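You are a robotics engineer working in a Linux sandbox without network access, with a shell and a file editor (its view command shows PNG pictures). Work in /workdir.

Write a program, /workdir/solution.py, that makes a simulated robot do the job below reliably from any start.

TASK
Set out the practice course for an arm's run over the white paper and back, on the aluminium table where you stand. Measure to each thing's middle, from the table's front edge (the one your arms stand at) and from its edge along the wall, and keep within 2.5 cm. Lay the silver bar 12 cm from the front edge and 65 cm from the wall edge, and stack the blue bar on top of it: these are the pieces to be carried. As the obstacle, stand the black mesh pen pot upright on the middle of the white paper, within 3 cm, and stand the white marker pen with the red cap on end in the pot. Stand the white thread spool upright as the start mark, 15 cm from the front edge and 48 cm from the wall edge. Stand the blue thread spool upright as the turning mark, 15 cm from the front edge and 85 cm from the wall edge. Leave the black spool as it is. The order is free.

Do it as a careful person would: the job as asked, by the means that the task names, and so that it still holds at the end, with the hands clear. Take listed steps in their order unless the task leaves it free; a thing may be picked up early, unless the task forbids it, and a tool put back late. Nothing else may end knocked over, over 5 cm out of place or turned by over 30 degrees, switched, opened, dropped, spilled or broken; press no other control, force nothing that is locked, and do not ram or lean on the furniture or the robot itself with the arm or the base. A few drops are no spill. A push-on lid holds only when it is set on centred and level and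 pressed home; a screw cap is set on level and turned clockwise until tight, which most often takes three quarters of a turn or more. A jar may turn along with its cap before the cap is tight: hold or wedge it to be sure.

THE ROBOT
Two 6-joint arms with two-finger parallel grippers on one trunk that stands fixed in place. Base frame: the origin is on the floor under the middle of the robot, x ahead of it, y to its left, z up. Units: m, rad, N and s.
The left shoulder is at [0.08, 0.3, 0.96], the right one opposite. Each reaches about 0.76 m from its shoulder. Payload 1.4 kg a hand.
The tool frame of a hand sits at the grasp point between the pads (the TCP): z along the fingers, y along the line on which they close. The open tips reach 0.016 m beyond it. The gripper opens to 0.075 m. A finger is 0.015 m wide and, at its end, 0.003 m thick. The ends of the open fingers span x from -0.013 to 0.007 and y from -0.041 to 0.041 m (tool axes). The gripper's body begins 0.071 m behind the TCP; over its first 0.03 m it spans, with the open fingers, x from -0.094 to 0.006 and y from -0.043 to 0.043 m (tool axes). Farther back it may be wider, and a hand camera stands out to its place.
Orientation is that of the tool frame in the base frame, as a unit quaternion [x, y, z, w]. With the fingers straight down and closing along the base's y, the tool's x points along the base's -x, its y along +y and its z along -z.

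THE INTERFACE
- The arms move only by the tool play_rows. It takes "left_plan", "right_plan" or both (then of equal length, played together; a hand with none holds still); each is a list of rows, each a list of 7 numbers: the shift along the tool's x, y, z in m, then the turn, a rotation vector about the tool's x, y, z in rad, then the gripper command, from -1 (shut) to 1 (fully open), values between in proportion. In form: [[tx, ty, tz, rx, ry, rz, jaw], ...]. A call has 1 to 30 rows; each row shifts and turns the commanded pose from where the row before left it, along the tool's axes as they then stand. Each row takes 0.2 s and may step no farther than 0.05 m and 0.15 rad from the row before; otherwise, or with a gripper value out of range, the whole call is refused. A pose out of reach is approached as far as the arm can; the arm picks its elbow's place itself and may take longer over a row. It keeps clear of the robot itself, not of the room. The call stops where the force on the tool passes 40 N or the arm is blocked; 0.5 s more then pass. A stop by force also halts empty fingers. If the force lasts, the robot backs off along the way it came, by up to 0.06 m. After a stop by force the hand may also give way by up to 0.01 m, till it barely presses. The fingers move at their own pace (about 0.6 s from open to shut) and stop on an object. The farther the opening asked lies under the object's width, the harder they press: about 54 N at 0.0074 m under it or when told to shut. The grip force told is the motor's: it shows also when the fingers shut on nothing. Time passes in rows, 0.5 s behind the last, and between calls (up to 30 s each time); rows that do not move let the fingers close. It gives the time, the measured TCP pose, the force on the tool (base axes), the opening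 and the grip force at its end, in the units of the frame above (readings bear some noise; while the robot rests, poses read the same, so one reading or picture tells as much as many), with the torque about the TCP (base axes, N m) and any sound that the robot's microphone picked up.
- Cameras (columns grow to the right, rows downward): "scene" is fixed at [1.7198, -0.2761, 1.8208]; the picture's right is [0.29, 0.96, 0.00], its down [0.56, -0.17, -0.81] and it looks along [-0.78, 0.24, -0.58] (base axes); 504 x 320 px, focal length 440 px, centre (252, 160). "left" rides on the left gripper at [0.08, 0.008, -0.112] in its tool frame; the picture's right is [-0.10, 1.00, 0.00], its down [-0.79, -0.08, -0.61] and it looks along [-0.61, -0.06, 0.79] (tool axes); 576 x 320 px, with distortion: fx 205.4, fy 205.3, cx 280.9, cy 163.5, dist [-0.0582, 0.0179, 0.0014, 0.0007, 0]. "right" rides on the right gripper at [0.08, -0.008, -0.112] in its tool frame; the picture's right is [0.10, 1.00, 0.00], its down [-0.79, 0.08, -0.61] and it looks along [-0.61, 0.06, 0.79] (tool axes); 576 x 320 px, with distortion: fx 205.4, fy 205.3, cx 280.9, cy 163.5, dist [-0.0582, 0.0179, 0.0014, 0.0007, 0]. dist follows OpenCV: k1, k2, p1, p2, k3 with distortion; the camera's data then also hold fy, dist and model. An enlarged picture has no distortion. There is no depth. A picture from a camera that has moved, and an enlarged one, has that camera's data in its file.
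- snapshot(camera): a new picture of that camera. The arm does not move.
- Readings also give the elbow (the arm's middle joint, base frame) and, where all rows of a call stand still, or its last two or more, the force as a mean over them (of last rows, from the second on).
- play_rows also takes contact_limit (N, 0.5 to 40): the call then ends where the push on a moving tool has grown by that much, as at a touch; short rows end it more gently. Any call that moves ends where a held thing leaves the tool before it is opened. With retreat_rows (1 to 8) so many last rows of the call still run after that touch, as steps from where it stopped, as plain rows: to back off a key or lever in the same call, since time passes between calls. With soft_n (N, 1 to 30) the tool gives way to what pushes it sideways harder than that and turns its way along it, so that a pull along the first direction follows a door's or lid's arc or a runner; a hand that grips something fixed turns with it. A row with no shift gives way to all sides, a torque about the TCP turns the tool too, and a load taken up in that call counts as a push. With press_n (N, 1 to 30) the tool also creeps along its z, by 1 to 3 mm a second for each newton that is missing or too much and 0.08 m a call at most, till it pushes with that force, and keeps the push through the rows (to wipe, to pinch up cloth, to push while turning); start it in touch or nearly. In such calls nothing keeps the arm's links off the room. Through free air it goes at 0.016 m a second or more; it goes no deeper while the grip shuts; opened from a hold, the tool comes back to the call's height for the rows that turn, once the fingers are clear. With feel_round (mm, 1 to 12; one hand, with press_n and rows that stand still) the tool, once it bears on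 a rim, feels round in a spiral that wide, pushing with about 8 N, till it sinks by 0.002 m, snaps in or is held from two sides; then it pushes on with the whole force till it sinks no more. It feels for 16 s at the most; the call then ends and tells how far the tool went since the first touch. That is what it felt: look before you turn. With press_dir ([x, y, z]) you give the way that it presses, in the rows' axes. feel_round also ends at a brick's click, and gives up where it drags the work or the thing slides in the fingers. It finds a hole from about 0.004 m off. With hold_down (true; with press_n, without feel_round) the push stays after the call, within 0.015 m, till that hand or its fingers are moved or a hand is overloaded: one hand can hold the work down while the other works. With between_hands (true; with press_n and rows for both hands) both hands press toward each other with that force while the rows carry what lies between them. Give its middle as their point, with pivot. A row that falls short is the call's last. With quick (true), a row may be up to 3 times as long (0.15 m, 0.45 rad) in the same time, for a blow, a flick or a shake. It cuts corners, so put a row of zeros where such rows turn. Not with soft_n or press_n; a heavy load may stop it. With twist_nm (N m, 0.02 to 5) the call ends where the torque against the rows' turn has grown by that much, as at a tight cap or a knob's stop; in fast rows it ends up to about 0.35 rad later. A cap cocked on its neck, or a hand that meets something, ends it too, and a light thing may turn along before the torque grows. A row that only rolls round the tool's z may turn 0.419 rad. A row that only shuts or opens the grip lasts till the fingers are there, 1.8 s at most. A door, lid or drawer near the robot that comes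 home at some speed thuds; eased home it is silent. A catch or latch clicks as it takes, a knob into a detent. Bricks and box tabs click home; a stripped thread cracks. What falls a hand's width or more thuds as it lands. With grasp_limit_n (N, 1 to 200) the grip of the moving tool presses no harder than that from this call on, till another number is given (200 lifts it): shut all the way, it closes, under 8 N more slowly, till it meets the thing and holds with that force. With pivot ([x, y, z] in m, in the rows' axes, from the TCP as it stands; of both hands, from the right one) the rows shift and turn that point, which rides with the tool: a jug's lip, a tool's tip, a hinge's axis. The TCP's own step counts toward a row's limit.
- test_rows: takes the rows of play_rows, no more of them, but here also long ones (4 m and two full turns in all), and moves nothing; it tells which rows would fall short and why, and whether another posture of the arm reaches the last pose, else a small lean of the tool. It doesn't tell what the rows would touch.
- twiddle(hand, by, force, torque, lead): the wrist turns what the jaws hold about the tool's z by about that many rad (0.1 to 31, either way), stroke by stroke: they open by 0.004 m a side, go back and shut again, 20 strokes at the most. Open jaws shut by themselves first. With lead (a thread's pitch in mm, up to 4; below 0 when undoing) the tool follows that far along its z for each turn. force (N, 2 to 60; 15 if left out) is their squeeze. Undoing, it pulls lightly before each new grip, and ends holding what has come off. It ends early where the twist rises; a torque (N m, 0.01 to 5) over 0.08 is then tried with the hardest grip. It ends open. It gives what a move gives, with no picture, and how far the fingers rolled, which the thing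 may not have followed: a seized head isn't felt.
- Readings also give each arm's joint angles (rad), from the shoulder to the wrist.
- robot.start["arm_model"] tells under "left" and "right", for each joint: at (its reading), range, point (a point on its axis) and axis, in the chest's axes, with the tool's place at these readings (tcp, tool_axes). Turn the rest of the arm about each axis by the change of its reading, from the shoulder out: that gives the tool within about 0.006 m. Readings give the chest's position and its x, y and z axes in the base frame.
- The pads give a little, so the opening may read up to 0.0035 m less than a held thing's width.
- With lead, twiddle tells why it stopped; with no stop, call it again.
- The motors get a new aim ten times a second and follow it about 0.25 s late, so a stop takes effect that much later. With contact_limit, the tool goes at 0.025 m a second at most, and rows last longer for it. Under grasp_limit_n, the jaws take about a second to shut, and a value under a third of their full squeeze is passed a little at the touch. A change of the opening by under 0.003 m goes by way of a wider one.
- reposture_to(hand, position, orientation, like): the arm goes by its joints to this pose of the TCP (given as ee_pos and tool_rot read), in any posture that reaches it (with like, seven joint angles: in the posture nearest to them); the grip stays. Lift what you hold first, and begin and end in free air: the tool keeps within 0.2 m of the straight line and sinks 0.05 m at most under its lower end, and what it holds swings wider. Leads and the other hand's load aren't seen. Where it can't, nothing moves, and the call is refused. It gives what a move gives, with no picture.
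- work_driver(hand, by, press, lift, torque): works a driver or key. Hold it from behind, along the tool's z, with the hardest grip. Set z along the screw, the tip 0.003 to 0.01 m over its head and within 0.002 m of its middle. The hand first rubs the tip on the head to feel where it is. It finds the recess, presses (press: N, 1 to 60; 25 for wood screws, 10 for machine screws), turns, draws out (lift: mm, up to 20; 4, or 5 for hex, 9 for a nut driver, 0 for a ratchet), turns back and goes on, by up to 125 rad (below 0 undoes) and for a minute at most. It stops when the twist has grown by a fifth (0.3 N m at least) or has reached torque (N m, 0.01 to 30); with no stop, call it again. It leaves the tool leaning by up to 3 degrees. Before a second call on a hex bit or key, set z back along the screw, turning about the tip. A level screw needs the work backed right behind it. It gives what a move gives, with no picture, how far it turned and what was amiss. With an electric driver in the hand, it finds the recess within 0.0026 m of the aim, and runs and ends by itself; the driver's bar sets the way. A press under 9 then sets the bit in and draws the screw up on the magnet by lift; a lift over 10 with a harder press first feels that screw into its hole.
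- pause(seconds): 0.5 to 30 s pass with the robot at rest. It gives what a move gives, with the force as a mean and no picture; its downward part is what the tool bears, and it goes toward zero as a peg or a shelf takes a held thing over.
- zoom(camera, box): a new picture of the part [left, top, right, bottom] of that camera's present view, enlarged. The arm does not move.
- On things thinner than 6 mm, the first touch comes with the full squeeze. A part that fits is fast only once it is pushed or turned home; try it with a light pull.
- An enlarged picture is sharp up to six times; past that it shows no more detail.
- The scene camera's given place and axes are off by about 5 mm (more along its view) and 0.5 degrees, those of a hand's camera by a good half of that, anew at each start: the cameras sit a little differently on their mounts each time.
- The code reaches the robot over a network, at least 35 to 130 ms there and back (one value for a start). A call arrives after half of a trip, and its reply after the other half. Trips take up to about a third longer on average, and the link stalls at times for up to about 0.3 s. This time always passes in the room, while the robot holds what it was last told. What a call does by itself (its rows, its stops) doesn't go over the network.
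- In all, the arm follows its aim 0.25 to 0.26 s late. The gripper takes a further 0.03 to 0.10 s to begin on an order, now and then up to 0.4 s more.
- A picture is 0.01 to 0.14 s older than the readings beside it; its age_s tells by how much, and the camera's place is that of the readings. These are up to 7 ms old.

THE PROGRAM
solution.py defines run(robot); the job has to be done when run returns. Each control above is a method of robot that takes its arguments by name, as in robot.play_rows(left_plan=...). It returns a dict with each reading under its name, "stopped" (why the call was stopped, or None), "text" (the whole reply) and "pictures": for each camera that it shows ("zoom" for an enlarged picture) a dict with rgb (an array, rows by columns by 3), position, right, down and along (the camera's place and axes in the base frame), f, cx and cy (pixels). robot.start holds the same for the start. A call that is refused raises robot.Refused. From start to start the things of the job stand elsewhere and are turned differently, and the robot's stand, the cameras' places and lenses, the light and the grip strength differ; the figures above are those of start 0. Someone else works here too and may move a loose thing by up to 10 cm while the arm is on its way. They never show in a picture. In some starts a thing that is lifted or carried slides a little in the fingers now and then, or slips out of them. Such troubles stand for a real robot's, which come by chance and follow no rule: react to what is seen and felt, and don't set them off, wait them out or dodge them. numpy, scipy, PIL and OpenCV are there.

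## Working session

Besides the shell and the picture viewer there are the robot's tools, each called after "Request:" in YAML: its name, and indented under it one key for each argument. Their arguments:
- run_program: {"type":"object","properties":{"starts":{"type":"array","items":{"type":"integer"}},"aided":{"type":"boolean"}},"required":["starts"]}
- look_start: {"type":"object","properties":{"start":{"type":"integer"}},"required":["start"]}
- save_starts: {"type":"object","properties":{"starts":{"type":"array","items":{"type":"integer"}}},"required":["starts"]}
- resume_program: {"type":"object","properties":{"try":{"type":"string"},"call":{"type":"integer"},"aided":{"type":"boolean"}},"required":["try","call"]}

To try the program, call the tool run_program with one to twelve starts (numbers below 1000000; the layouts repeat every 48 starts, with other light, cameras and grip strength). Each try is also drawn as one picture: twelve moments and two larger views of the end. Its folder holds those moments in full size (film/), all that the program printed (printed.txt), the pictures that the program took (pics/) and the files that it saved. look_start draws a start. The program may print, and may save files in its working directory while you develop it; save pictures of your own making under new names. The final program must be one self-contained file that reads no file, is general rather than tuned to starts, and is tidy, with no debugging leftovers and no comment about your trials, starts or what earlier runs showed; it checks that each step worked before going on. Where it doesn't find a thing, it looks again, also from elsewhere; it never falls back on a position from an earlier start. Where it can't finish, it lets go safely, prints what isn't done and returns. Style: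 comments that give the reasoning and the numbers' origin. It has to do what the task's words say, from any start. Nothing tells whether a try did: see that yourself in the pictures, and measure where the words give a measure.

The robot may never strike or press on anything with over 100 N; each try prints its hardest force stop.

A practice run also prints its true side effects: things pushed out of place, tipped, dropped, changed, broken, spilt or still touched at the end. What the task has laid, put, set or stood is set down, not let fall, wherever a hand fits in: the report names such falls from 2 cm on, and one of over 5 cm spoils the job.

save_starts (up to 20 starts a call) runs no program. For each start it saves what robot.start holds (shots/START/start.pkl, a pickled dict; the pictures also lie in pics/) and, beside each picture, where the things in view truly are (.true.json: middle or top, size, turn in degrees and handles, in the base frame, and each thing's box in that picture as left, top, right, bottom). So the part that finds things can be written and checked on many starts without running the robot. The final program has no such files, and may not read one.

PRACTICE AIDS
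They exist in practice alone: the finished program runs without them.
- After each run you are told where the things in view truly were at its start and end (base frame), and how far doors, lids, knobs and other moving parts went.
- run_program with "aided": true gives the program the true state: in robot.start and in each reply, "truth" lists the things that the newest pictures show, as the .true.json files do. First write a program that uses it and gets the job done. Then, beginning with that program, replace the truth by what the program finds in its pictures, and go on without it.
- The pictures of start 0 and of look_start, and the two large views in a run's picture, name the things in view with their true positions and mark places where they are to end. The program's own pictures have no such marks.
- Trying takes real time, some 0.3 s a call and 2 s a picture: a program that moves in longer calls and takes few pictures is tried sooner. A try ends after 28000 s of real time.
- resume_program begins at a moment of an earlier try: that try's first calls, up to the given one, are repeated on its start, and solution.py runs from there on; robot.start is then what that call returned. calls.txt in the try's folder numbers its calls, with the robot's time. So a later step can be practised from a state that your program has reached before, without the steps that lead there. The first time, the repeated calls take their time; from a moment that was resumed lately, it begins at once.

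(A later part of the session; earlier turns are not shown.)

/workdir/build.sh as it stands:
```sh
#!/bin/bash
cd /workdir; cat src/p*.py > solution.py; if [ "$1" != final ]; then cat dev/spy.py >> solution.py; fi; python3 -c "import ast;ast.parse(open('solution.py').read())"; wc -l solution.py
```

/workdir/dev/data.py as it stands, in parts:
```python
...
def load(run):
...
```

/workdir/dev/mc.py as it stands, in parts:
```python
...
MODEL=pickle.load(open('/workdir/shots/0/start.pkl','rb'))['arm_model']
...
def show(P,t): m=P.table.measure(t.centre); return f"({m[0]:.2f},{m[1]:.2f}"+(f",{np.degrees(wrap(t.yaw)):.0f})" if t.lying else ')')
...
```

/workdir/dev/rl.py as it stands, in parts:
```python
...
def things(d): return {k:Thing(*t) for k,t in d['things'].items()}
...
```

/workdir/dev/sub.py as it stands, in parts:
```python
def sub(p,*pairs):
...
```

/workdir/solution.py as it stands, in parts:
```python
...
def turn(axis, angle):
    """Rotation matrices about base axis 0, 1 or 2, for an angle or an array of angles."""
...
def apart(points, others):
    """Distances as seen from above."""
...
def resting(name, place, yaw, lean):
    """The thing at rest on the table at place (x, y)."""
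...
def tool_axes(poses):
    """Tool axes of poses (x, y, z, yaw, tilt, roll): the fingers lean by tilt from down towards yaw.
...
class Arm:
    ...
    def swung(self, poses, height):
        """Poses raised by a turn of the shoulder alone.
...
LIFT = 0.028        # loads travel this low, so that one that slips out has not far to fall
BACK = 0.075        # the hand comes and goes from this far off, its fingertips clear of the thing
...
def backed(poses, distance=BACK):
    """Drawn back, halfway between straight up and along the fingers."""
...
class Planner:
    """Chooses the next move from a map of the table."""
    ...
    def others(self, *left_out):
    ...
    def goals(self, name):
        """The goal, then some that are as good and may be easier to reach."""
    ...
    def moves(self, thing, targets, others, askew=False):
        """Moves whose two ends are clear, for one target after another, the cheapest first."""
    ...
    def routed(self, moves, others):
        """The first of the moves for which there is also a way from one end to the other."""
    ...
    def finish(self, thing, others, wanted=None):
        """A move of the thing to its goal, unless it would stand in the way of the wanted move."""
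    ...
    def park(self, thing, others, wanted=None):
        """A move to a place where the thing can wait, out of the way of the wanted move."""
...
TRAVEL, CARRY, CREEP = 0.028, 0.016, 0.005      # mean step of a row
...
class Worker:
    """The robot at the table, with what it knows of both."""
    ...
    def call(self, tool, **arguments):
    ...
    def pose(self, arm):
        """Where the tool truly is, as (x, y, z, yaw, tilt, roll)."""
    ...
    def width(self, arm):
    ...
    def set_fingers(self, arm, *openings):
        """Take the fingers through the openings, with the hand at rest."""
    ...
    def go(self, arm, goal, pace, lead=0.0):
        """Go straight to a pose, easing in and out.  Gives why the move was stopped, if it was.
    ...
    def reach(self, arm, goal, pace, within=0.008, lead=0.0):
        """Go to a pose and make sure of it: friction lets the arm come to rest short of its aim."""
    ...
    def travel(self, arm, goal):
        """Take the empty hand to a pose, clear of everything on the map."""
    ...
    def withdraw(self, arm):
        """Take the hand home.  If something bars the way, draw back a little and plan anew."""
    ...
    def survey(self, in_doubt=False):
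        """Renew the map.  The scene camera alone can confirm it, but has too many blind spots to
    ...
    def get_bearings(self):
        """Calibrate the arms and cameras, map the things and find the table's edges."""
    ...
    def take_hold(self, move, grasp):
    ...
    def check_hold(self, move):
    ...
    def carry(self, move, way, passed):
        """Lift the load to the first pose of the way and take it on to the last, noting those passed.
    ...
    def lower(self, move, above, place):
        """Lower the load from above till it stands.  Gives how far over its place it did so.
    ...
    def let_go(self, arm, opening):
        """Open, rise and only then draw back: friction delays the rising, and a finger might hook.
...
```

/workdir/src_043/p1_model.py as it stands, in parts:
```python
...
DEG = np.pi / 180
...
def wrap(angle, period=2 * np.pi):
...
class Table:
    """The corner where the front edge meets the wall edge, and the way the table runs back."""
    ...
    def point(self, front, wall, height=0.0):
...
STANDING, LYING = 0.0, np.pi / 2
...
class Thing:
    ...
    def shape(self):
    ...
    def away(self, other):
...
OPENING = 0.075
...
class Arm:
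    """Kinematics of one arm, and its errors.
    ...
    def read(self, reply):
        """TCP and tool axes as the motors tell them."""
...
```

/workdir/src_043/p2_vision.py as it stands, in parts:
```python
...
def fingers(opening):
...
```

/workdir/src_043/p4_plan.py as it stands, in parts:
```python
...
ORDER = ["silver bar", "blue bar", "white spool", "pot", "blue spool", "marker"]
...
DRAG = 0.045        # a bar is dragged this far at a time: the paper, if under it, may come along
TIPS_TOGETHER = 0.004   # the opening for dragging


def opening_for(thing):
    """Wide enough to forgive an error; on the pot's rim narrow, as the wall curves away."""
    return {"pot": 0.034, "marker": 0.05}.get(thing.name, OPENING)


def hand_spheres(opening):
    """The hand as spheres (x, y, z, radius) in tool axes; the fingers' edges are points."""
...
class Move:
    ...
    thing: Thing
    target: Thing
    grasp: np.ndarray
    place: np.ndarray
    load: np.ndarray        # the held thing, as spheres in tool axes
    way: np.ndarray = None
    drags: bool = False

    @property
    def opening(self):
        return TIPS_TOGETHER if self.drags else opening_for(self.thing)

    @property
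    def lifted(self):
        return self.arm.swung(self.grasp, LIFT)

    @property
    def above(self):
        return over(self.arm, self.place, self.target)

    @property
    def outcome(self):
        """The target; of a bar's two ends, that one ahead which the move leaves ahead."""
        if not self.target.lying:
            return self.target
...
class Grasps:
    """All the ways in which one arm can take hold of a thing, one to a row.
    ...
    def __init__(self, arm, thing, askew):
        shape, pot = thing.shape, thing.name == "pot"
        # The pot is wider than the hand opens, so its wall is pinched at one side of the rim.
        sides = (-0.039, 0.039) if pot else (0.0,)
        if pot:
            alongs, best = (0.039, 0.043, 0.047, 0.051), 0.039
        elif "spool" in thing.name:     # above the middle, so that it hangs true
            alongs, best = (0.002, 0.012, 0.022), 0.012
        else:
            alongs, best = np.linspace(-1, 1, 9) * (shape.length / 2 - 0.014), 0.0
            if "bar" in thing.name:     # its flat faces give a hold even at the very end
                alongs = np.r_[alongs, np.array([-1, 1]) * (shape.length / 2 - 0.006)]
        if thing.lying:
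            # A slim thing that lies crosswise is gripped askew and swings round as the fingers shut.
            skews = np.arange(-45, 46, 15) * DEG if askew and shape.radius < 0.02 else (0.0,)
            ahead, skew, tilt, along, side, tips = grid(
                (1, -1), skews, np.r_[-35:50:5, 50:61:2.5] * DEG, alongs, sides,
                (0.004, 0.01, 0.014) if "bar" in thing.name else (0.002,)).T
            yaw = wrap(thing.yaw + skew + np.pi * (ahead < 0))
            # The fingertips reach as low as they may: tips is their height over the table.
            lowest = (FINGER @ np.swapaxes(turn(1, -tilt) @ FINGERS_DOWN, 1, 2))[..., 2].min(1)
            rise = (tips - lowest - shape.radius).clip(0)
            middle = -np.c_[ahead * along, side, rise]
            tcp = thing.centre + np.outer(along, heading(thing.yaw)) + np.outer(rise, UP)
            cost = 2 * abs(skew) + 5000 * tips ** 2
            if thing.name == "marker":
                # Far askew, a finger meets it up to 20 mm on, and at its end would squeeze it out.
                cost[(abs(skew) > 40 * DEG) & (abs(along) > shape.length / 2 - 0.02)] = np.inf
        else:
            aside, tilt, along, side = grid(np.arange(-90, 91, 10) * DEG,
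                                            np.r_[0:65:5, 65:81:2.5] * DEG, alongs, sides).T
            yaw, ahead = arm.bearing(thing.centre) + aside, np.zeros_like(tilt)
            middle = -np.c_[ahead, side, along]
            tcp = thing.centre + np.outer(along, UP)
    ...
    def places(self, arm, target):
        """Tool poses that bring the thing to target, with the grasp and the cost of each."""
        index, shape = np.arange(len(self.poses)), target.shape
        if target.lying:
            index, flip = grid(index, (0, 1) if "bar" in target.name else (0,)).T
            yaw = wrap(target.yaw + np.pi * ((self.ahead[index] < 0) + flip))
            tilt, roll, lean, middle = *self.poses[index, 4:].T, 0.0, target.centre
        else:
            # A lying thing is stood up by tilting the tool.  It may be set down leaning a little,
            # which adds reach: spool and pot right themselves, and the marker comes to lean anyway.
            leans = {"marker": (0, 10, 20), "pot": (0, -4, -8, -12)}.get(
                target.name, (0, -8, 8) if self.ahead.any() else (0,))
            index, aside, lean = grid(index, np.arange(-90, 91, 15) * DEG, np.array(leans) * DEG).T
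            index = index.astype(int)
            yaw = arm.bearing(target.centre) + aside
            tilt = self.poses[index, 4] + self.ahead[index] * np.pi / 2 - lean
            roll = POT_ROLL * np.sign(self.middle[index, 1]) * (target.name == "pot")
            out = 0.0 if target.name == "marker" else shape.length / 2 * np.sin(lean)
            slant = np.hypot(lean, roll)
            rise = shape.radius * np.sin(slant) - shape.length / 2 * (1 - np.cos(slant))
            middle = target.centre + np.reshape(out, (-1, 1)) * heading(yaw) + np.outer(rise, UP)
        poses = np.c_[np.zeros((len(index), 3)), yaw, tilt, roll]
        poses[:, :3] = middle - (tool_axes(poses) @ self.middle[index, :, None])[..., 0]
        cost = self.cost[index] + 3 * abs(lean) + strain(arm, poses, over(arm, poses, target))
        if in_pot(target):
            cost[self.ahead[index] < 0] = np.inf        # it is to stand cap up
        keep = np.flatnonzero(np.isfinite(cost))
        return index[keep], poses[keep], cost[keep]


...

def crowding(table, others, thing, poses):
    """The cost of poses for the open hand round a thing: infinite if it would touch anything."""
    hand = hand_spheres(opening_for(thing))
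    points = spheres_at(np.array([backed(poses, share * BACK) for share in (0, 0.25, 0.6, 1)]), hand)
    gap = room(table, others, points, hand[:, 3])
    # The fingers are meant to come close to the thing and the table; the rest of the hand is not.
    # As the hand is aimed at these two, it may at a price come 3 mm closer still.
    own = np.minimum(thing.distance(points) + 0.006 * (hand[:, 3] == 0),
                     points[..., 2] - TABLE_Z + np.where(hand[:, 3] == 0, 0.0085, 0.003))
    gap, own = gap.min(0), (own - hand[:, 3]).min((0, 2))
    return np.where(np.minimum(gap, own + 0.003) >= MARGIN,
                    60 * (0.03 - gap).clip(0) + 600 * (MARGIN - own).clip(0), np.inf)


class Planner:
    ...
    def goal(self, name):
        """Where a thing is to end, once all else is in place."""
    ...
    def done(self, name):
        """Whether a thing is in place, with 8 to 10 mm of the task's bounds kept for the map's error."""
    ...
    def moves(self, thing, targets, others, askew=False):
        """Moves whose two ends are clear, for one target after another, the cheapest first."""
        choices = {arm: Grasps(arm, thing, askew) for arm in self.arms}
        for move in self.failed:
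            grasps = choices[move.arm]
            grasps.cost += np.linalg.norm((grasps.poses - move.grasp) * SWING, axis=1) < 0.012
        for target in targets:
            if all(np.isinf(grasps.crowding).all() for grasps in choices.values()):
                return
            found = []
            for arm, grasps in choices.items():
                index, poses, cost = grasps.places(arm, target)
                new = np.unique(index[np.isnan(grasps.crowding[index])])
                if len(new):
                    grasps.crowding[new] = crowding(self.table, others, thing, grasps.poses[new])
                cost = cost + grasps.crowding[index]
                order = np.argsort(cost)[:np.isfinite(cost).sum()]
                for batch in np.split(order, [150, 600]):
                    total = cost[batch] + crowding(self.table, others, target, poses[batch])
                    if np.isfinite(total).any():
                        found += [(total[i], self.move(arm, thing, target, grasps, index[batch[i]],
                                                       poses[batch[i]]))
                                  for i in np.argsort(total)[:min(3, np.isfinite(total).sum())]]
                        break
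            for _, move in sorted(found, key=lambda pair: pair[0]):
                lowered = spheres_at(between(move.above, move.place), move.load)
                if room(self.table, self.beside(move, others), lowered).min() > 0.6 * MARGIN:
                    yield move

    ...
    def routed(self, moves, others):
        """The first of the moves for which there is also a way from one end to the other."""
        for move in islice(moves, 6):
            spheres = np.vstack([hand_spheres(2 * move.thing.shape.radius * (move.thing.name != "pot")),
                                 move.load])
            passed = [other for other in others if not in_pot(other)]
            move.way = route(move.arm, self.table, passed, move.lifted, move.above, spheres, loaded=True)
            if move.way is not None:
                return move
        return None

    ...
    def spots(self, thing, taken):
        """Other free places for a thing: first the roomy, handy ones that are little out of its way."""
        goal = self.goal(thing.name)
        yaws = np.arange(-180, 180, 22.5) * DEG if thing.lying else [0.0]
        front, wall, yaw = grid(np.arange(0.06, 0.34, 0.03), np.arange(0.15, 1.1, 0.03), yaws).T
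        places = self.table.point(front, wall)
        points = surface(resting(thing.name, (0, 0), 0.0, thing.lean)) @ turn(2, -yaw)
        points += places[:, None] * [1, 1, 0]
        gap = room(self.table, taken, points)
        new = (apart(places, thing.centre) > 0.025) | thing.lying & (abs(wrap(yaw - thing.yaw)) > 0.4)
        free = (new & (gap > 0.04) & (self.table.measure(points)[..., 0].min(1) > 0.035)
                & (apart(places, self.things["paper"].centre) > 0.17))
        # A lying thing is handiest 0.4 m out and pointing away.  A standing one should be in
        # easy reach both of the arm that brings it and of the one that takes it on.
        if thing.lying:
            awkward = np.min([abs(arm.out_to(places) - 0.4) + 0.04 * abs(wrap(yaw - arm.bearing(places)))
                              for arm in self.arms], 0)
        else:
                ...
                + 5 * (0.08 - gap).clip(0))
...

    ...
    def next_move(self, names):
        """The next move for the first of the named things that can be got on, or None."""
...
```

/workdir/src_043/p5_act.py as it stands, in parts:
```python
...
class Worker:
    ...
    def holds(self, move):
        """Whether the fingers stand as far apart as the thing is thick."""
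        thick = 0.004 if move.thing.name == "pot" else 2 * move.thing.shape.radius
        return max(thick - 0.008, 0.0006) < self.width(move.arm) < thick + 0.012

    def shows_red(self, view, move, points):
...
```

```bash
cd /workdir && cat > dev/exp_drop2.py <<'E'

def _work(self):
    global LIFT
    self.get_bearings()
    P=self.planner = Planner(self.arms, self.table, self.things)
    def truth(arm,name='pen pot'):
        for cam in ('scene',arm.side):
            r=self.call('snapshot',camera=cam)
            T={t['name']:t for t in r.get('truth',[])}
            if name in T: return T[name],T.get('sheet of paper')
        return None,None
    t,pp=truth(self.arms[1]); off=self.things['pot'].centre-np.array(t['centre']); off[2]=0
    g=np.random.default_rng(int(1e5*abs(off[0])))
    s=self.things['silver bar']; o=P.others('silver bar'); m=P.finish(s,o) or P.park(s,o)
    _W['m']=m; self.openings[m.arm]=m.opening; self.travel(m.arm,backed(m.grasp)); self.take_hold(m,m.grasp)
    self.carry(m,[m.lifted,*m.way],[]); self.lower(m,m.above,m.place); self.let_go(m.arm,m.opening); self.things['silver bar']=m.outcome; self.withdraw(m.arm)
    P.arms=self.arms[1:]; k0=g.integers(3)
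    for k in range(9):
        pot=self.things['pot']; others=P.others('pot')
        move=P.routed(P.moves(pot,P.goals('pot'),others),others)
        if not move: print('#no move'); return
        arm=move.arm; _W['m']=move; h=(0.012,0.02,0.03)[(k+k0)%3]
        try:
            self.openings[arm]=move.opening
            self.travel(arm,backed(move.grasp)); self.reach(arm, backed(move.grasp, 0.4 * BACK), CARRY, within=0.004); self.reach(arm, move.grasp, CREEP, within=0.0025); self.set_fingers(arm,0.); self.check_hold(move)
            self.reach(arm,move.lifted,CARRY,within=0.006)
            end=arm.swung(move.place,h); first=end.copy(); first[:3]=arm.foot+turn(2,-.3)@(end[:3]-arm.foot); first[3]-=.3; first[5]=0
            self.reach(arm,first,CARRY,within=0.003)
            play=self.play; share=g.uniform(.6,.95)
            def cutplay(arm,steps,op):
                n=int(round(share*len(steps))); return play(arm,steps[:n],np.r_[np.zeros(n-1),self.width(arm)+.004])
            self.play=cutplay; st=self.go(arm,end,CARRY); self.play=play
            dz=self.pose(arm)[2]-end[2]; self.call('pause',seconds=2)
            b,p2=truth(arm); p=self.pose(arm); exp=p[:3]+tool_axes(p)@((pot.centre-move.grasp[:3])@tool_axes(move.grasp))
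            print(f"#DROP h{1000*h:.0f} dz{1000*dz:.0f} share {share:.2f} tilt {np.degrees(move.grasp[4]):.0f}/{np.degrees(end[4]):.0f} roll {np.degrees(end[5]):.0f} -> {b and b.get('tilt')} moved {(1000*(np.array(b['centre'])+off-exp))[:2].round() if b else -1} paper {1000*apart(np.array(p2['centre']),np.array(pp['centre'])):.0f}",st or ''); pp=p2
        except Hitch as e: print('#hitch',e)
        self.openings[arm]=0.02; self.let_go(arm,move.opening)
        b,_=truth(arm)
        if not b or b['tilt']>20:
            self.withdraw(arm); self.survey(in_doubt=True); print('#END',b); return
        self.things['pot']=resting('pot',np.array(b['centre'])+off,0.,0.)
Worker.work=_work
E
./build.sh; cat dev/exp_drop2.py >> solution.py
```

```text
1973 solution.py
```

Request:
run_program:
  starts: [577,579,580,581,586,587,588,592]
  aided: true

```text
start 577: the program ran to its end; ended at 408 s after 254 calls; force stops 0; side effects: pen pot tipped; paper was pushed out of place; picture: runs/044_start577/film.png
truly, at the start (base frame, m): raw aluminium bar middle [0.667, 0.05, 0.863], turned -87.0 degrees; aluminium table top top [0.822, 0.096, 0.85], turned -90.0 degrees; finished anodised bar middle [0.544, 0.287, 0.862], turned 40.0 degrees; pen pot middle [0.598, -0.197, 0.899], turned -89.0 degrees; sheet of paper middle [0.668, 0.052, 0.85]; marker pen middle [0.381, 0.201, 0.859], turned -148.0 degrees; part-used thread spool middle [0.41, -0.114, 0.895], turned 13.0 degrees; part-used thread spool middle [0.468, -0.236, 0.895], turned -15.0 degrees; thread spool middle [0.597, 0.445, 0.895], turned -90.0 degrees; computer plug middle [0.38, -0.6, 0.838], turned -90.0 degrees; power lead middle [0.586, -0.601, 0.836]
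truly, at the end (base frame, m): raw aluminium bar middle [0.432, 0.038, 0.862], turned -90.0 degrees; aluminium table top top [0.822, 0.096, 0.85], turned -90.0 degrees; finished anodised bar middle [0.544, 0.287, 0.862], turned 40.0 degrees; pen pot middle [0.71, 0.032, 0.89], turned -118.0 degrees; sheet of paper middle [0.588, 0.098, 0.85]; marker pen middle [0.381, 0.201, 0.859], turned -148.0 degrees; part-used thread spool middle [0.41, -0.114, 0.895], turned 13.0 degrees; part-used thread spool middle [0.468, -0.236, 0.895], turned -15.0 degrees; computer plug middle [0.38, -0.6, 0.838], turned -90.0 degrees
truly, parts that move: main switch turns from 0 (shut) to 90 (open) degrees: 90 at the start, 90 to 90 on the way, 90 at the end
Not in place: blue bar, white spool, pot, blue spool, marker

start 579: the program ran to its end; ended at 470 s after 285 calls; force stops 0; side effects: pen pot tipped; paper was pushed out of place; pen pot was dropped, not set down; picture: runs/044_start579/film.png
truly, at the start (base frame, m): raw aluminium bar middle [0.67, 0.096, 0.863], turned -87.0 degrees; aluminium table top top [0.822, 0.146, 0.85], turned -90.0 degrees; finished anodised bar middle [0.557, 0.392, 0.862], turned -83.0 degrees; pen pot middle [0.559, -0.186, 0.899], turned -172.0 degrees; sheet of paper middle [0.668, 0.102, 0.85]; marker pen middle [0.423, 0.233, 0.859], turned 70.0 degrees; part-used thread spool middle [0.432, -0.074, 0.895], turned 25.0 degrees; part-used thread spool middle [0.448, -0.351, 0.895], turned -12.0 degrees; computer plug middle [0.38, -0.55, 0.838], turned -90.0 degrees; thread spool middle [0.597, 0.495, 0.895], turned -90.0 degrees; power lead middle [0.586, -0.551, 0.836]; keyboard lead middle [0.624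, -0.603, 0.82]
truly, at the end (base frame, m): raw aluminium bar middle [0.432, 0.095, 0.862], turned -90.0 degrees; aluminium table top top [0.822, 0.146, 0.85], turned -90.0 degrees; finished anodised bar middle [0.557, 0.392, 0.862], turned -83.0 degrees; pen pot middle [0.688, -0.052, 0.89], turned -175.0 degrees; sheet of paper middle [0.587, 0.237, 0.85]; marker pen middle [0.423, 0.233, 0.859], turned 70.0 degrees; part-used thread spool middle [0.432, -0.074, 0.895], turned 25.0 degrees; part-used thread spool middle [0.448, -0.351, 0.895], turned -12.0 degrees; computer plug middle [0.38, -0.55, 0.838], turned -90.0 degrees; thread spool middle [0.597, 0.495, 0.895], turned -90.0 degrees
truly, parts that move: main switch turns from 0 (shut) to 90 (open) degrees: 90 at the start, 90 to 90 on the way, 90 at the end
Not in place: blue bar, white spool, pot, blue spool, marker

start 580: the program ran to its end; ended at 388 s after 248 calls; force stops 0; side effects: paper was pushed out of place; picture: runs/044_start580/film.png
truly, at the start (base frame, m): raw aluminium bar middle [0.679, 0.007, 0.863], turned -87.0 degrees; aluminium table top top [0.822, 0.046, 0.85], turned -90.0 degrees; finished anodised bar middle [0.558, 0.302, 0.862], turned 63.0 degrees; pen pot middle [0.724, -0.278, 0.899], turned 180.0 degrees; sheet of paper middle [0.668, 0.002, 0.85]; marker pen middle [0.396, 0.226, 0.859], turned -64.0 degrees; part-used thread spool middle [0.409, -0.186, 0.895], turned -156.0 degrees; part-used thread spool middle [0.476, -0.367, 0.895], turned -55.0 degrees; thread spool middle [0.597, 0.395, 0.895], turned -90.0 degrees; computer plug middle [0.38, -0.65, 0.838], turned -90.0 degrees; power lead middle [0.586, -0.651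, 0.836]
truly, at the end (base frame, m): raw aluminium bar middle [0.432, -0.002, 0.862], turned -90.0 degrees; aluminium table top top [0.822, 0.046, 0.85], turned -90.0 degrees; finished anodised bar middle [0.558, 0.302, 0.862], turned 63.0 degrees; pen pot middle [0.686, -0.042, 0.899], turned -134.0 degrees; sheet of paper middle [0.606, 0.128, 0.853]; marker pen middle [0.396, 0.226, 0.859], turned -64.0 degrees; part-used thread spool middle [0.409, -0.186, 0.895], turned -156.0 degrees; part-used thread spool middle [0.476, -0.367, 0.895], turned -55.0 degrees; thread spool middle [0.597, 0.395, 0.895], turned -90.0 degrees
truly, parts that move: main switch turns from 0 (shut) to 90 (open) degrees: 90 at the start, 90 to 90 on the way, 90 at the end
Not in place: blue bar, white spool, pot, blue spool, marker

start 581: the program ran to its end; ended at 203 s after 125 calls; force stops 0; side effects: pen pot tipped; pen pot was let fall 4 cm into its place; picture: runs/044_start581/film.png
truly, at the start (base frame, m): raw aluminium bar middle [0.676, 0.01, 0.863], turned -87.0 degrees; aluminium table top top [0.822, 0.046, 0.85], turned -90.0 degrees; finished anodised bar middle [0.575, 0.304, 0.862], turned 111.0 degrees; pen pot middle [0.643, -0.212, 0.899], turned -178.0 degrees; sheet of paper middle [0.668, 0.002, 0.85]; marker pen middle [0.427, 0.14, 0.859], turned 58.0 degrees; part-used thread spool middle [0.423, -0.143, 0.895], turned -49.0 degrees; part-used thread spool middle [0.442, -0.267, 0.895], turned -46.0 degrees; thread spool middle [0.597, 0.395, 0.895], turned -90.0 degrees; power lead middle [0.586, -0.651, 0.836]
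truly, at the end (base frame, m): raw aluminium bar middle [0.433, 0.003, 0.862], turned -91.0 degrees; aluminium table top top [0.822, 0.046, 0.85], turned -90.0 degrees; finished anodised bar middle [0.575, 0.304, 0.862], turned 111.0 degrees; pen pot middle [0.715, -0.069, 0.89], turned -140.0 degrees; sheet of paper middle [0.66, 0.022, 0.85]; marker pen middle [0.427, 0.14, 0.859], turned 58.0 degrees; part-used thread spool middle [0.423, -0.143, 0.895], turned -49.0 degrees; part-used thread spool middle [0.442, -0.267, 0.895], turned -46.0 degrees; computer plug middle [0.38, -0.65, 0.838], turned -90.0 degrees
truly, parts that move: main switch turns from 0 (shut) to 90 (open) degrees: 90 at the start, 90 to 90 on the way, 90 at the end
Not in place: blue bar, white spool, pot, blue spool, marker

start 586: the program ran to its end; ended at 400 s after 254 calls; force stops 0; side effects: paper was pushed out of place; picture: runs/044_start586/film.png
truly, at the start (base frame, m): raw aluminium bar middle [0.676, 0.11, 0.863], turned -87.0 degrees; aluminium table top top [0.822, 0.146, 0.85], turned -90.0 degrees; finished anodised bar middle [0.652, 0.313, 0.862], turned -65.0 degrees; pen pot middle [0.698, -0.101, 0.899], turned 88.0 degrees; sheet of paper middle [0.668, 0.102, 0.85]; marker pen middle [0.447, 0.304, 0.859], turned 16.0 degrees; part-used thread spool middle [0.393, -0.084, 0.895], turned -76.0 degrees; part-used thread spool middle [0.45, -0.242, 0.895], turned 137.0 degrees; computer plug middle [0.38, -0.55, 0.838], turned -90.0 degrees; thread spool middle [0.597, 0.495, 0.895], turned -90.0 degrees; main switch middle [0.22, 0.58, 0.748], turned to 90.0 degrees (shut 0.0, open 90.0); power lead middle [0.586, -0.551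, 0.836]; keyboard lead middle [0.624, -0.603, 0.82]
truly, at the end (base frame, m): raw aluminium bar middle [0.433, 0.1, 0.862], turned -90.0 degrees; aluminium table top top [0.822, 0.146, 0.85], turned -90.0 degrees; finished anodised bar middle [0.652, 0.313, 0.862], turned -65.0 degrees; pen pot middle [0.697, 0.075, 0.899], turned -151.0 degrees; sheet of paper middle [0.53, 0.201, 0.855]; marker pen middle [0.442, 0.314, 0.859], turned 27.0 degrees; part-used thread spool middle [0.393, -0.084, 0.895], turned -76.0 degrees; part-used thread spool middle [0.45, -0.242, 0.895], turned 137.0 degrees; main switch middle [0.22, 0.58, 0.748], turned to 90.0 degrees (shut 0.0, open 90.0); thread spool middle [0.597, 0.495, 0.895], turned -90.0 degrees
truly, parts that move: main switch turns from 0 (shut) to 90 (open) degrees: 90 at the start, 90 to 90 on the way, 90 at the end
Not in place: blue bar, white spool, pot, blue spool, marker

start 587: the program ran to its end; ended at 89 s after 46 calls; force stops 0; side effects: raw aluminium bar was let fall 3 cm into its place; picture: runs/044_start587/film.png
truly, at the start (base frame, m): raw aluminium bar middle [0.668, 0.096, 0.863], turned -87.0 degrees; aluminium table top top [0.822, 0.146, 0.85], turned -90.0 degrees; finished anodised bar middle [0.585, 0.362, 0.862], turned -63.0 degrees; pen pot middle [0.582, -0.187, 0.899], turned -173.0 degrees; sheet of paper middle [0.668, 0.102, 0.85]; marker pen middle [0.431, 0.158, 0.859], turned -162.0 degrees; part-used thread spool middle [0.404, -0.024, 0.895], turned -115.0 degrees; part-used thread spool middle [0.433, -0.249, 0.895], turned 110.0 degrees; computer plug middle [0.38, -0.55, 0.838], turned -90.0 degrees; thread spool middle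 [0.597, 0.495, 0.895], turned -90.0 degrees; power lead middle [0.586, -0.551, 0.836]; keyboard lead middle [0.624, -0.603, 0.82]
truly, at the end (base frame, m): raw aluminium bar middle [0.576, 0.094, 0.863], turned -90.0 degrees; aluminium table top top [0.822, 0.146, 0.85], turned -90.0 degrees; finished anodised bar middle [0.585, 0.362, 0.862], turned -63.0 degrees; pen pot middle [0.582, -0.187, 0.899], turned -173.0 degrees; sheet of paper middle [0.667, 0.1, 0.85]; marker pen middle [0.431, 0.158, 0.859], turned -162.0 degrees; part-used thread spool middle [0.404, -0.024, 0.895], turned -115.0 degrees; part-used thread spool middle [0.433, -0.249, 0.895], turned 110.0 degrees; computer plug middle [0.38, -0.55, 0.838], turned -90.0 degrees; thread spool middle [0.597, 0.495, 0.895], turned -90.0 degrees
truly, parts that move: main switch turns from 0 (shut) to 90 (open) degrees: 90 at the start, 90 to 90 on the way, 90 at the end
Stopped: the left arm was stopped: stopped in row 13 (left hand): the held thing left the tool; the commanded pose is now the measured one
Not in place: silver bar, blue bar, white spool, pot, blue spool, marker

start 588: the program ran to its end; ended at 194 s after 112 calls; force stops 0; side effects: paper was pushed out of place; picture: runs/044_start588/film.png
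truly, at the start (base frame, m): raw aluminium bar middle [0.665, 0.145, 0.863], turned -88.0 degrees; aluminium table top top [0.822, 0.196, 0.85], turned -90.0 degrees; finished anodised bar middle [0.607, 0.39, 0.862], turned -149.0 degrees; pen pot middle [0.594, -0.071, 0.899], turned 177.0 degrees; sheet of paper middle [0.668, 0.152, 0.85]; marker pen middle [0.357, 0.14, 0.859], turned -150.0 degrees; part-used thread spool middle [0.409, 0.024, 0.895], turned -87.0 degrees; part-used thread spool middle [0.454, -0.241, 0.895], turned 74.0 degrees; computer plug middle [0.38, -0.5, 0.838], turned -90.0 degrees; thread spool middle [0.597, 0.545, 0.895], turned -90.0 degrees; power lead middle [0.586, -0.501, 0.836]; keyboard lead middle [0.624, -0.553, 0.82]
truly, at the end (base frame, m): raw aluminium bar middle [0.43, 0.142, 0.862], turned -46.0 degrees; aluminium table top top [0.822, 0.196, 0.85], turned -90.0 degrees; finished anodised bar middle [0.607, 0.39, 0.862], turned -149.0 degrees; pen pot middle [0.671, 0.115, 0.899], turned -156.0 degrees; sheet of paper middle [0.598, 0.201, 0.85]; marker pen middle [0.357, 0.14, 0.859], turned -150.0 degrees; part-used thread spool middle [0.409, 0.024, 0.895], turned -87.0 degrees; part-used thread spool middle [0.454, -0.241, 0.895], turned 74.0 degrees
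truly, parts that move: main switch turns from 0 (shut) to 90 (open) degrees: 90 at the start, 90 to 90 on the way, 90 at the end; feeder ram slides from 0 (shut) to 124 (open) mm: 0 at the start, 0 to 0 on the way, 0 at the end
Not in place: blue bar, white spool, pot, blue spool, marker

start 592: the program ran to its end; ended at 334 s after 213 calls; force stops 0; side effects: pen pot tipped; paper was pushed out of place; picture: runs/044_start592/film.png
truly, at the start (base frame, m): raw aluminium bar middle [0.677, 0.098, 0.863], turned -87.0 degrees; aluminium table top top [0.822, 0.146, 0.85], turned -90.0 degrees; finished anodised bar middle [0.554, 0.348, 0.862], turned -81.0 degrees; pen pot middle [0.722, -0.127, 0.899], turned 179.0 degrees; sheet of paper middle [0.668, 0.102, 0.85]; marker pen middle [0.47, 0.139, 0.859], turned -160.0 degrees; part-used thread spool middle [0.431, -0.091, 0.895], turned 133.0 degrees; part-used thread spool middle [0.46, -0.337, 0.895], turned -115.0 degrees; computer plug middle [0.38, -0.55, 0.838], turned -90.0 degrees; thread spool middle [0.597, 0.495, 0.895], turned -90.0 degrees; power lead middle [0.586, -0.551, 0.836]; keyboard lead middle [0.624, -0.603, 0.82]
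truly, at the end (base frame, m): raw aluminium bar middle [0.433, 0.086, 0.862], turned -90.0 degrees; aluminium table top top [0.822, 0.146, 0.85], turned -90.0 degrees; finished anodised bar middle [0.554, 0.348, 0.862], turned -81.0 degrees; pen pot middle [0.772, 0.188, 0.89], turned 19.0 degrees; sheet of paper middle [0.639, 0.155, 0.85]; marker pen middle [0.469, 0.14, 0.859], turned -156.0 degrees; part-used thread spool middle [0.431, -0.091, 0.895], turned 133.0 degrees; part-used thread spool middle [0.46, -0.337, 0.895], turned -115.0 degrees; computer plug middle [0.38, -0.55, 0.838], turned -90.0 degrees; thread spool middle [0.597, 0.495, 0.895], turned -90.0 degrees
truly, parts that move: main switch turns from 0 (shut) to 90 (open) degrees: 90 at the start, 90 to 90 on the way, 90 at the end
Not in place: blue bar, white spool, pot, blue spool, marker
```

```bash
cd /workdir; for d in runs/044*; do echo $d; grep -h "^#DROP\|^#hitch\|^#no" $d/dbg.txt | cut -c1-130; grep -q "#END" $d/dbg.txt && grep MAP $d/dbg.txt | tail -1 | grep -o "pot([^)]*)"; done
```

```text
runs/044_start577
#DROP h20 dz8 share 0.91 tilt 60/62 roll 7 -> 0 moved [ 5. -9.] paper 35 
#DROP h30 dz4 share 0.87 tilt 65/68 roll -7 -> 0 moved [  3. -18.] paper 4 
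#DROP h12 dz-14 share 0.61 tilt 60/61 roll -7 -> 0 moved [-9.  2.] paper 32 
#DROP h20 dz-8 share 0.62 tilt 60/62 roll 7 -> 0 moved [ 9. -5.] paper 1 
#DROP h30 dz8 share 0.72 tilt 65/68 roll -7 -> 0 moved [12. 14.] paper 7 
#DROP h12 dz4 share 0.91 tilt 68/69 roll -7 -> 0 moved [1. 0.] paper 24 
#DROP h20 dz9 share 0.93 tilt 65/67 roll -7 -> 90 moved [ 31. -18.] paper 7 
pot(0.402,0.659,153,lean90)
runs/044_start579
#DROP h30 dz-14 share 0.71 tilt 70/72 roll -7 -> 0 moved [  5. -10.] paper 10 
#DROP h12 dz-8 share 0.69 tilt 70/71 roll -7 -> 0 moved [-4.  4.] paper 127 
#DROP h20 dz4 share 0.94 tilt 70/72 roll -7 -> 0 moved [ -1. -11.] paper 5 
#DROP h30 dz-14 share 0.68 tilt 70/72 roll -7 -> 0 moved [ -1. -12.] paper 1 
#DROP h12 dz-11 share 0.61 tilt 70/71 roll -7 -> 0 moved [-9.  3.] paper 0 
#DROP h20 dz13 share 0.90 tilt 70/72 roll -7 -> 0 moved [-5. -5.] paper 2 
#DROP h30 dz-16 share 0.66 tilt 70/72 roll -7 -> 0 moved [-7. -2.] paper 1 
#DROP h12 dz4 share 0.90 tilt 70/71 roll -7 -> 0 moved [-5. -4.] paper 4 
#DROP h20 dz5 share 0.85 tilt 70/72 roll -7 -> 90 moved [  10. -144.] paper 7 
pot(0.380,0.796,94,lean90)
runs/044_start580
#DROP h12 dz-8 share 0.61 tilt 60/61 roll -7 -> 0 moved [-3.  4.] paper 120 
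#DROP h20 dz-11 share 0.62 tilt 60/62 roll 7 -> 0 moved [ -1. -10.] paper 0 
#DROP h30 dz9 share 0.95 tilt 60/63 roll -7 -> 0 moved [  8. -20.] paper 2 
#DROP h12 dz8 share 0.90 tilt 60/61 roll -7 -> 0 moved [ 18. -43.] paper 2 
#DROP h20 dz7 share 0.79 tilt 60/62 roll -7 -> 0 moved [  1. -20.] paper 5 
#DROP h30 dz5 share 0.94 tilt 60/63 roll -7 -> 0 moved [ 0. -9.] paper 7 
#DROP h12 dz10 share 0.95 tilt 60/61 roll -7 -> 0 moved [ -2. -10.] paper 8 
#DROP h20 dz-10 share 0.74 tilt 60/62 roll 7 -> 0 moved [  0. -11.] paper 0 
#DROP h30 dz-11 share 0.71 tilt 60/63 roll -7 -> 0 moved [ 0. -1.] paper 1 
runs/044_start581
#DROP h20 dz2 share 0.78 tilt 55/57 roll -7 -> 90 moved [ 35. -48.] paper 22 
pot(0.406,0.716,130,lean90)
runs/044_start586
#DROP h12 dz3 share 0.79 tilt 72/73 roll -7 -> 0 moved [ 2. -3.] paper 119 
#DROP h20 dz-4 share 0.75 tilt 72/74 roll -7 -> 0 moved [-2.  2.] paper 51 
#DROP h30 dz-1 share 0.83 tilt 72/75 roll -7 -> 0 moved [ 10. -14.] paper 0 
#DROP h12 dz-9 share 0.63 tilt 72/73 roll -7 -> 0 moved [-3.  4.] paper 0 
#DROP h20 dz12 share 0.94 tilt 72/74 roll -7 -> 0 moved [-96.  42.] paper 3 
#DROP h30 dz1 share 0.60 tilt 72/75 roll 7 -> 0 moved [ 26. -19.] paper 1 
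#DROP h12 dz14 share 0.87 tilt 75/76 roll -7 -> 0 moved [ 16. -15.] paper 0 
#hitch the right arm was stopped: stopped in row 10 (right hand): the held thing left the tool; the commanded pose is now the meas
#DROP h30 dz3 share 0.79 tilt 72/75 roll -7 -> 0 moved [ 14. -11.] paper 2 
runs/044_start587
runs/044_start588
#DROP h12 dz13 share 0.81 tilt 72/77 roll -7 -> 0 moved [-17.  -9.] paper 82 
#DROP h20 dz13 share 0.78 tilt 72/78 roll -7 -> 0 moved [-3. -6.] paper 50 
#no move
runs/044_start592
#hitch the right arm was stopped: stopped in row 2 (right hand): the held thing left the tool; the commanded pose is now the measu
#DROP h12 dz-9 share 0.64 tilt 70/71 roll 7 -> 0 moved [ 3. -9.] paper 48 
#DROP h20 dz8 share 0.78 tilt 70/72 roll 7 -> 0 moved [  9. -20.] paper 6 
#hitch the right arm was stopped: stopped in row 2 (right hand): the held thing left the tool; the commanded pose is now the measu
#DROP h12 dz0 share 0.70 tilt 72/73 roll 7 -> 0 moved [ 3. -9.] paper 14 
#DROP h20 dz7 share 0.81 tilt 70/72 roll 7 -> 90 moved [ 86. 112.] paper 4 
pot(0.467,0.549,109,lean90)
```

```bash
cd /workdir && python3 - <<'E'
import sys
sys.path.insert(0,'dev')
from sub import *
sub('src/p4_plan.py',
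('''TIPS_TOGETHER = 0.004   # the opening for dragging
''','''TIPS_TOGETHER = 0.004   # the opening for dragging
POT_CHORD = 0.07    # a toppled pot is this wide 19 mm above its axis, so the fingertips can span it there
'''),
('''    """Wide enough to forgive an error; on the pot's rim narrow, as the wall curves away."""
    return {"pot": 0.034, "marker": 0.05}.get(thing.name, OPENING)
''','''    """Wide enough to forgive an error; on the standing pot's rim narrow, as the wall curves away."""
    return {"pot": OPENING if thing.lying else 0.034, "marker": 0.05}.get(thing.name, OPENING)
'''),
('''    @property
    def lifted(self):''','''    @property
    def thickness(self):
        """Of what comes between the fingers."""
        if self.thing.name != "pot":
            return 2 * self.thing.shape.radius
        return POT_CHORD if abs(self.load[:, 1].mean()) < 0.01 else 0.004

    @property
    def lifted(self):'''),
('''        sides = (-0.039, 0.039) if pot else (0.0,)
        if pot:
            alongs, best = (0.039, 0.043, 0.047, 0.051), 0.039
''','''        sides = (-0.039, 0.039) if pot else (0.0,)
        if pot and thing.lying:         # its mouth may face away, so it is also spanned from above
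            sides, alongs, best = (*sides, 0.0), (0.02, 0.03, 0.039, 0.045, 0.051), 0.039
        elif pot:
            alongs, best = (0.039, 0.043, 0.047, 0.051), 0.039
'''),
('''            skews = np.arange(-45, 46, 15) * DEG if askew and shape.radius < 0.02 else (0.0,)
''','''            most = askew * (45 if shape.radius < 0.02 else 30 * pot)
'''),
('''                (1, -1), skews, np.r_[-35:50:5, 50:61:2.5] * DEG, alongs, sides,
                (0.004, 0.01, 0.014) if "bar" in thing.name else (0.002,)).T
''','''                (1, -1), np.arange(-most, most + 1, 15) * DEG, np.r_[-35:50:5, 50:61 + 5 * pot:2.5] * DEG,
                alongs, sides, (0.004, 0.01, 0.014) if "bar" in thing.name else (0.002,)).T
            spanned = pot & (side == 0)
            tips = np.where(spanned, shape.radius + 0.019, tips)
'''),
('''            cost = 2 * abs(skew) + 5000 * tips ** 2
''','''            cost = 2 * abs(skew) + 5000 * tips.clip(0, 0.014) ** 2
            cost[spanned & ((skew != 0) | (along > 0.035))] = np.inf
'''),
('''            leans = {"marker": (0, 10, 20), "pot": (0, -4, -8, -12)}.get(
                target.name, (0, -8, 8) if self.ahead.any() else (0,))
''','''            if self.ahead.any():
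                leans = {"marker": (0, 10, 20), "pot": range(-30, 31, 10)}.get(target.name, (0, -8, 8))
            else:
                leans = (0, -4, -8, -12) if target.name == "pot" else (0,)
'''),
('''def crowding(table, others, thing, poses):
    """The cost of poses for the open hand round a thing: infinite if it would touch anything."""
    hand = hand_spheres(opening_for(thing))
''','''def crowding(table, others, thing, hand, poses):
    """The cost of poses for the open hand round a thing: infinite if it would touch anything."""
'''),
('''        choices = {arm: Grasps(arm, thing, askew) for arm in self.arms}
''','''        choices = {arm: Grasps(arm, thing, askew) for arm in self.arms}
        hand = hand_spheres(opening_for(thing))
'''),
('crowding(self.table, others, thing, grasps.poses[new])','crowding(self.table, others, thing, hand, grasps.poses[new])'),
('crowding(self.table, others, target, poses[batch])','crowding(self.table, others, target, hand, poses[batch])'),
('''            spheres = np.vstack([hand_spheres(2 * move.thing.shape.radius * (move.thing.name != "pot")),
                                 move.load])
''','''            spheres = np.vstack([hand_spheres(move.thickness), move.load])
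'''),
('''        goal = self.goal(thing.name)
        yaws =''','''        goal = self.goal(thing.name)
        if thing.name == "pot":     # on its side it might roll away
            thing = resting("pot", thing.centre, 0.0, STANDING)
        yaws ='''))
sub('src/p5_act.py',
('''        thick = 0.004 if move.thing.name == "pot" else 2 * move.thing.shape.radius
        return max(thick - 0.008, 0.0006) < self.width(move.arm) < thick + 0.012
''','''        return max(move.thickness - 0.008, 0.0006) < self.width(move.arm) < move.thickness + 0.012
'''))
E
cat > dev/t60.py <<'E'
"""the toppled pots seen so far"""
exec(open("/workdir/dev/mc.py").read().split("\nif __name__")[0])
C=[((.312,.644),.201,.759,6),((.312,.694),.402,.659,153),((.312,.644),.406,.716,130),((.312,.794),.357,.636,104),((.312,.744),.38,.796,94),((.312,.744),.467,.549,109),((.362,.744),.34,.87,-170),((.312,.744),.26,.8,-132),((.312,.744),.25,.73,90),((.362,.744),.36,.7,140)]
for i in map(int,sys.argv[1:]):
    st,u,v,y=C[i]; table=Table(np.array([*st,.85]),0.)
    T={'paper':resting('paper',table.point(.358,.642),0.,0.),'black spool':resting('black spool',table.point(.289,.249),0.,0.),'blue spool':resting('blue spool',table.point(.14,.98),0.,0.),'marker':resting('marker',table.point(.1,.36),.6,LYING),'pot':resting('pot',table.point(u,v),y*DEG,LYING)}
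    P=Planner([Arm(s,MODEL[s]) for s in('left','right')],table,T)
    for n in ORDER[:3]: T[n]=P.goal(n)
    out=[]; t0=time.time()
    for a in P.arms:
        g=Grasps(a,T['pot'],True); c=crowding(table,[],T['pot'],hand_spheres(OPENING),g.poses) if len(g.poses) else []; c2=crowding(table,P.others('pot'),T['pot'],hand_spheres(OPENING),g.poses) if len(g.poses) else []
        out.append(f"{len(g.poses)}/{np.isfinite(c).sum()}/{np.isfinite(c2).sum()}")
    for k in range(10):
        m=P.next_move(['pot']) if not P.done('pot') else None
        if m is None: break
        t=m.outcome; T[t.name]=t; out.append(f"{m.arm.side[0]}:{t.name}{show(P,t)} t{np.degrees(m.grasp[4]):.0f}/{np.degrees(m.place[4]):.0f} w{1000*m.thickness:.0f}"+(f" sk{np.degrees(wrap(m.grasp[3]-m.thing.yaw,np.pi)):.0f}" if m.thing.lying else ''))
    print(i,'ok  ' if P.done('pot') else 'FAIL',C[i],f'{time.time()-t0:.0f}s',' | '.join(out),flush=True)
E
(timeout 200 python3 dev/t60.py 0 2 4 6 8 > /tmp/a.txt 2>&1 &  timeout 200 python3 dev/t60.py 1 3 5 7 9 > /tmp/b.txt 2>&1; wait); cat /tmp/a.txt /tmp/b.txt
```

```text
0 ok   ((0.312, 0.644), 0.201, 0.759, 6) 1s 168/0/0 | 628/28/28 | r:pot(0.36,0.64) t30/90 w70 sk0
2 ok   ((0.312, 0.644), 0.406, 0.716, 130) 4s 33/1/1 | 5/0/0 | l:pot(0.09,0.21) t60/-30 w4 sk0 | l:pot(0.36,0.64) t60/60 w4
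4 FAIL ((0.312, 0.744), 0.38, 0.796, 94) 7s 13/0/0 | 5/0/0
6 ok   ((0.362, 0.744), 0.34, 0.87, -170) 3s 0/0/0 | 402/17/16 | r:pot(0.09,0.81) t60/-10 w4 sk0 | l:pot(0.36,0.64) t60/60 w4
8 ok   ((0.312, 0.744), 0.25, 0.73, 90) 57s 235/8/0 | 163/0/0 | r:blue bar(0.09,0.84,22) t50/50 w25 sk0 | l:pot(0.36,0.64) t-30/60 w4 sk0
1 ok   ((0.312, 0.694), 0.402, 0.659, 153) 5s 269/11/11 | 10/0/0 | l:pot(0.15,0.18) t60/-10 w4 sk0 | l:pot(0.36,0.64) t50/50 w4
3 FAIL ((0.312, 0.794), 0.357, 0.636, 104) 4s 105/0/0 | 0/0/0
5 FAIL ((0.312, 0.744), 0.467, 0.549, 109) 0s 0/0/0 | 0/0/0
7 ok   ((0.312, 0.744), 0.26, 0.8, -132) 5s 3/0/0 | 582/29/14 | r:pot(0.12,0.81) t60/-20 w4 sk0 | l:pot(0.36,0.64) t50/50 w4
9 ok   ((0.362, 0.744), 0.36, 0.7, 140) 4s 197/9/9 | 0/0/0 | l:pot(0.09,0.21) t60/-10 w4 sk0 | l:pot(0.36,0.64) t60/60 w4
```

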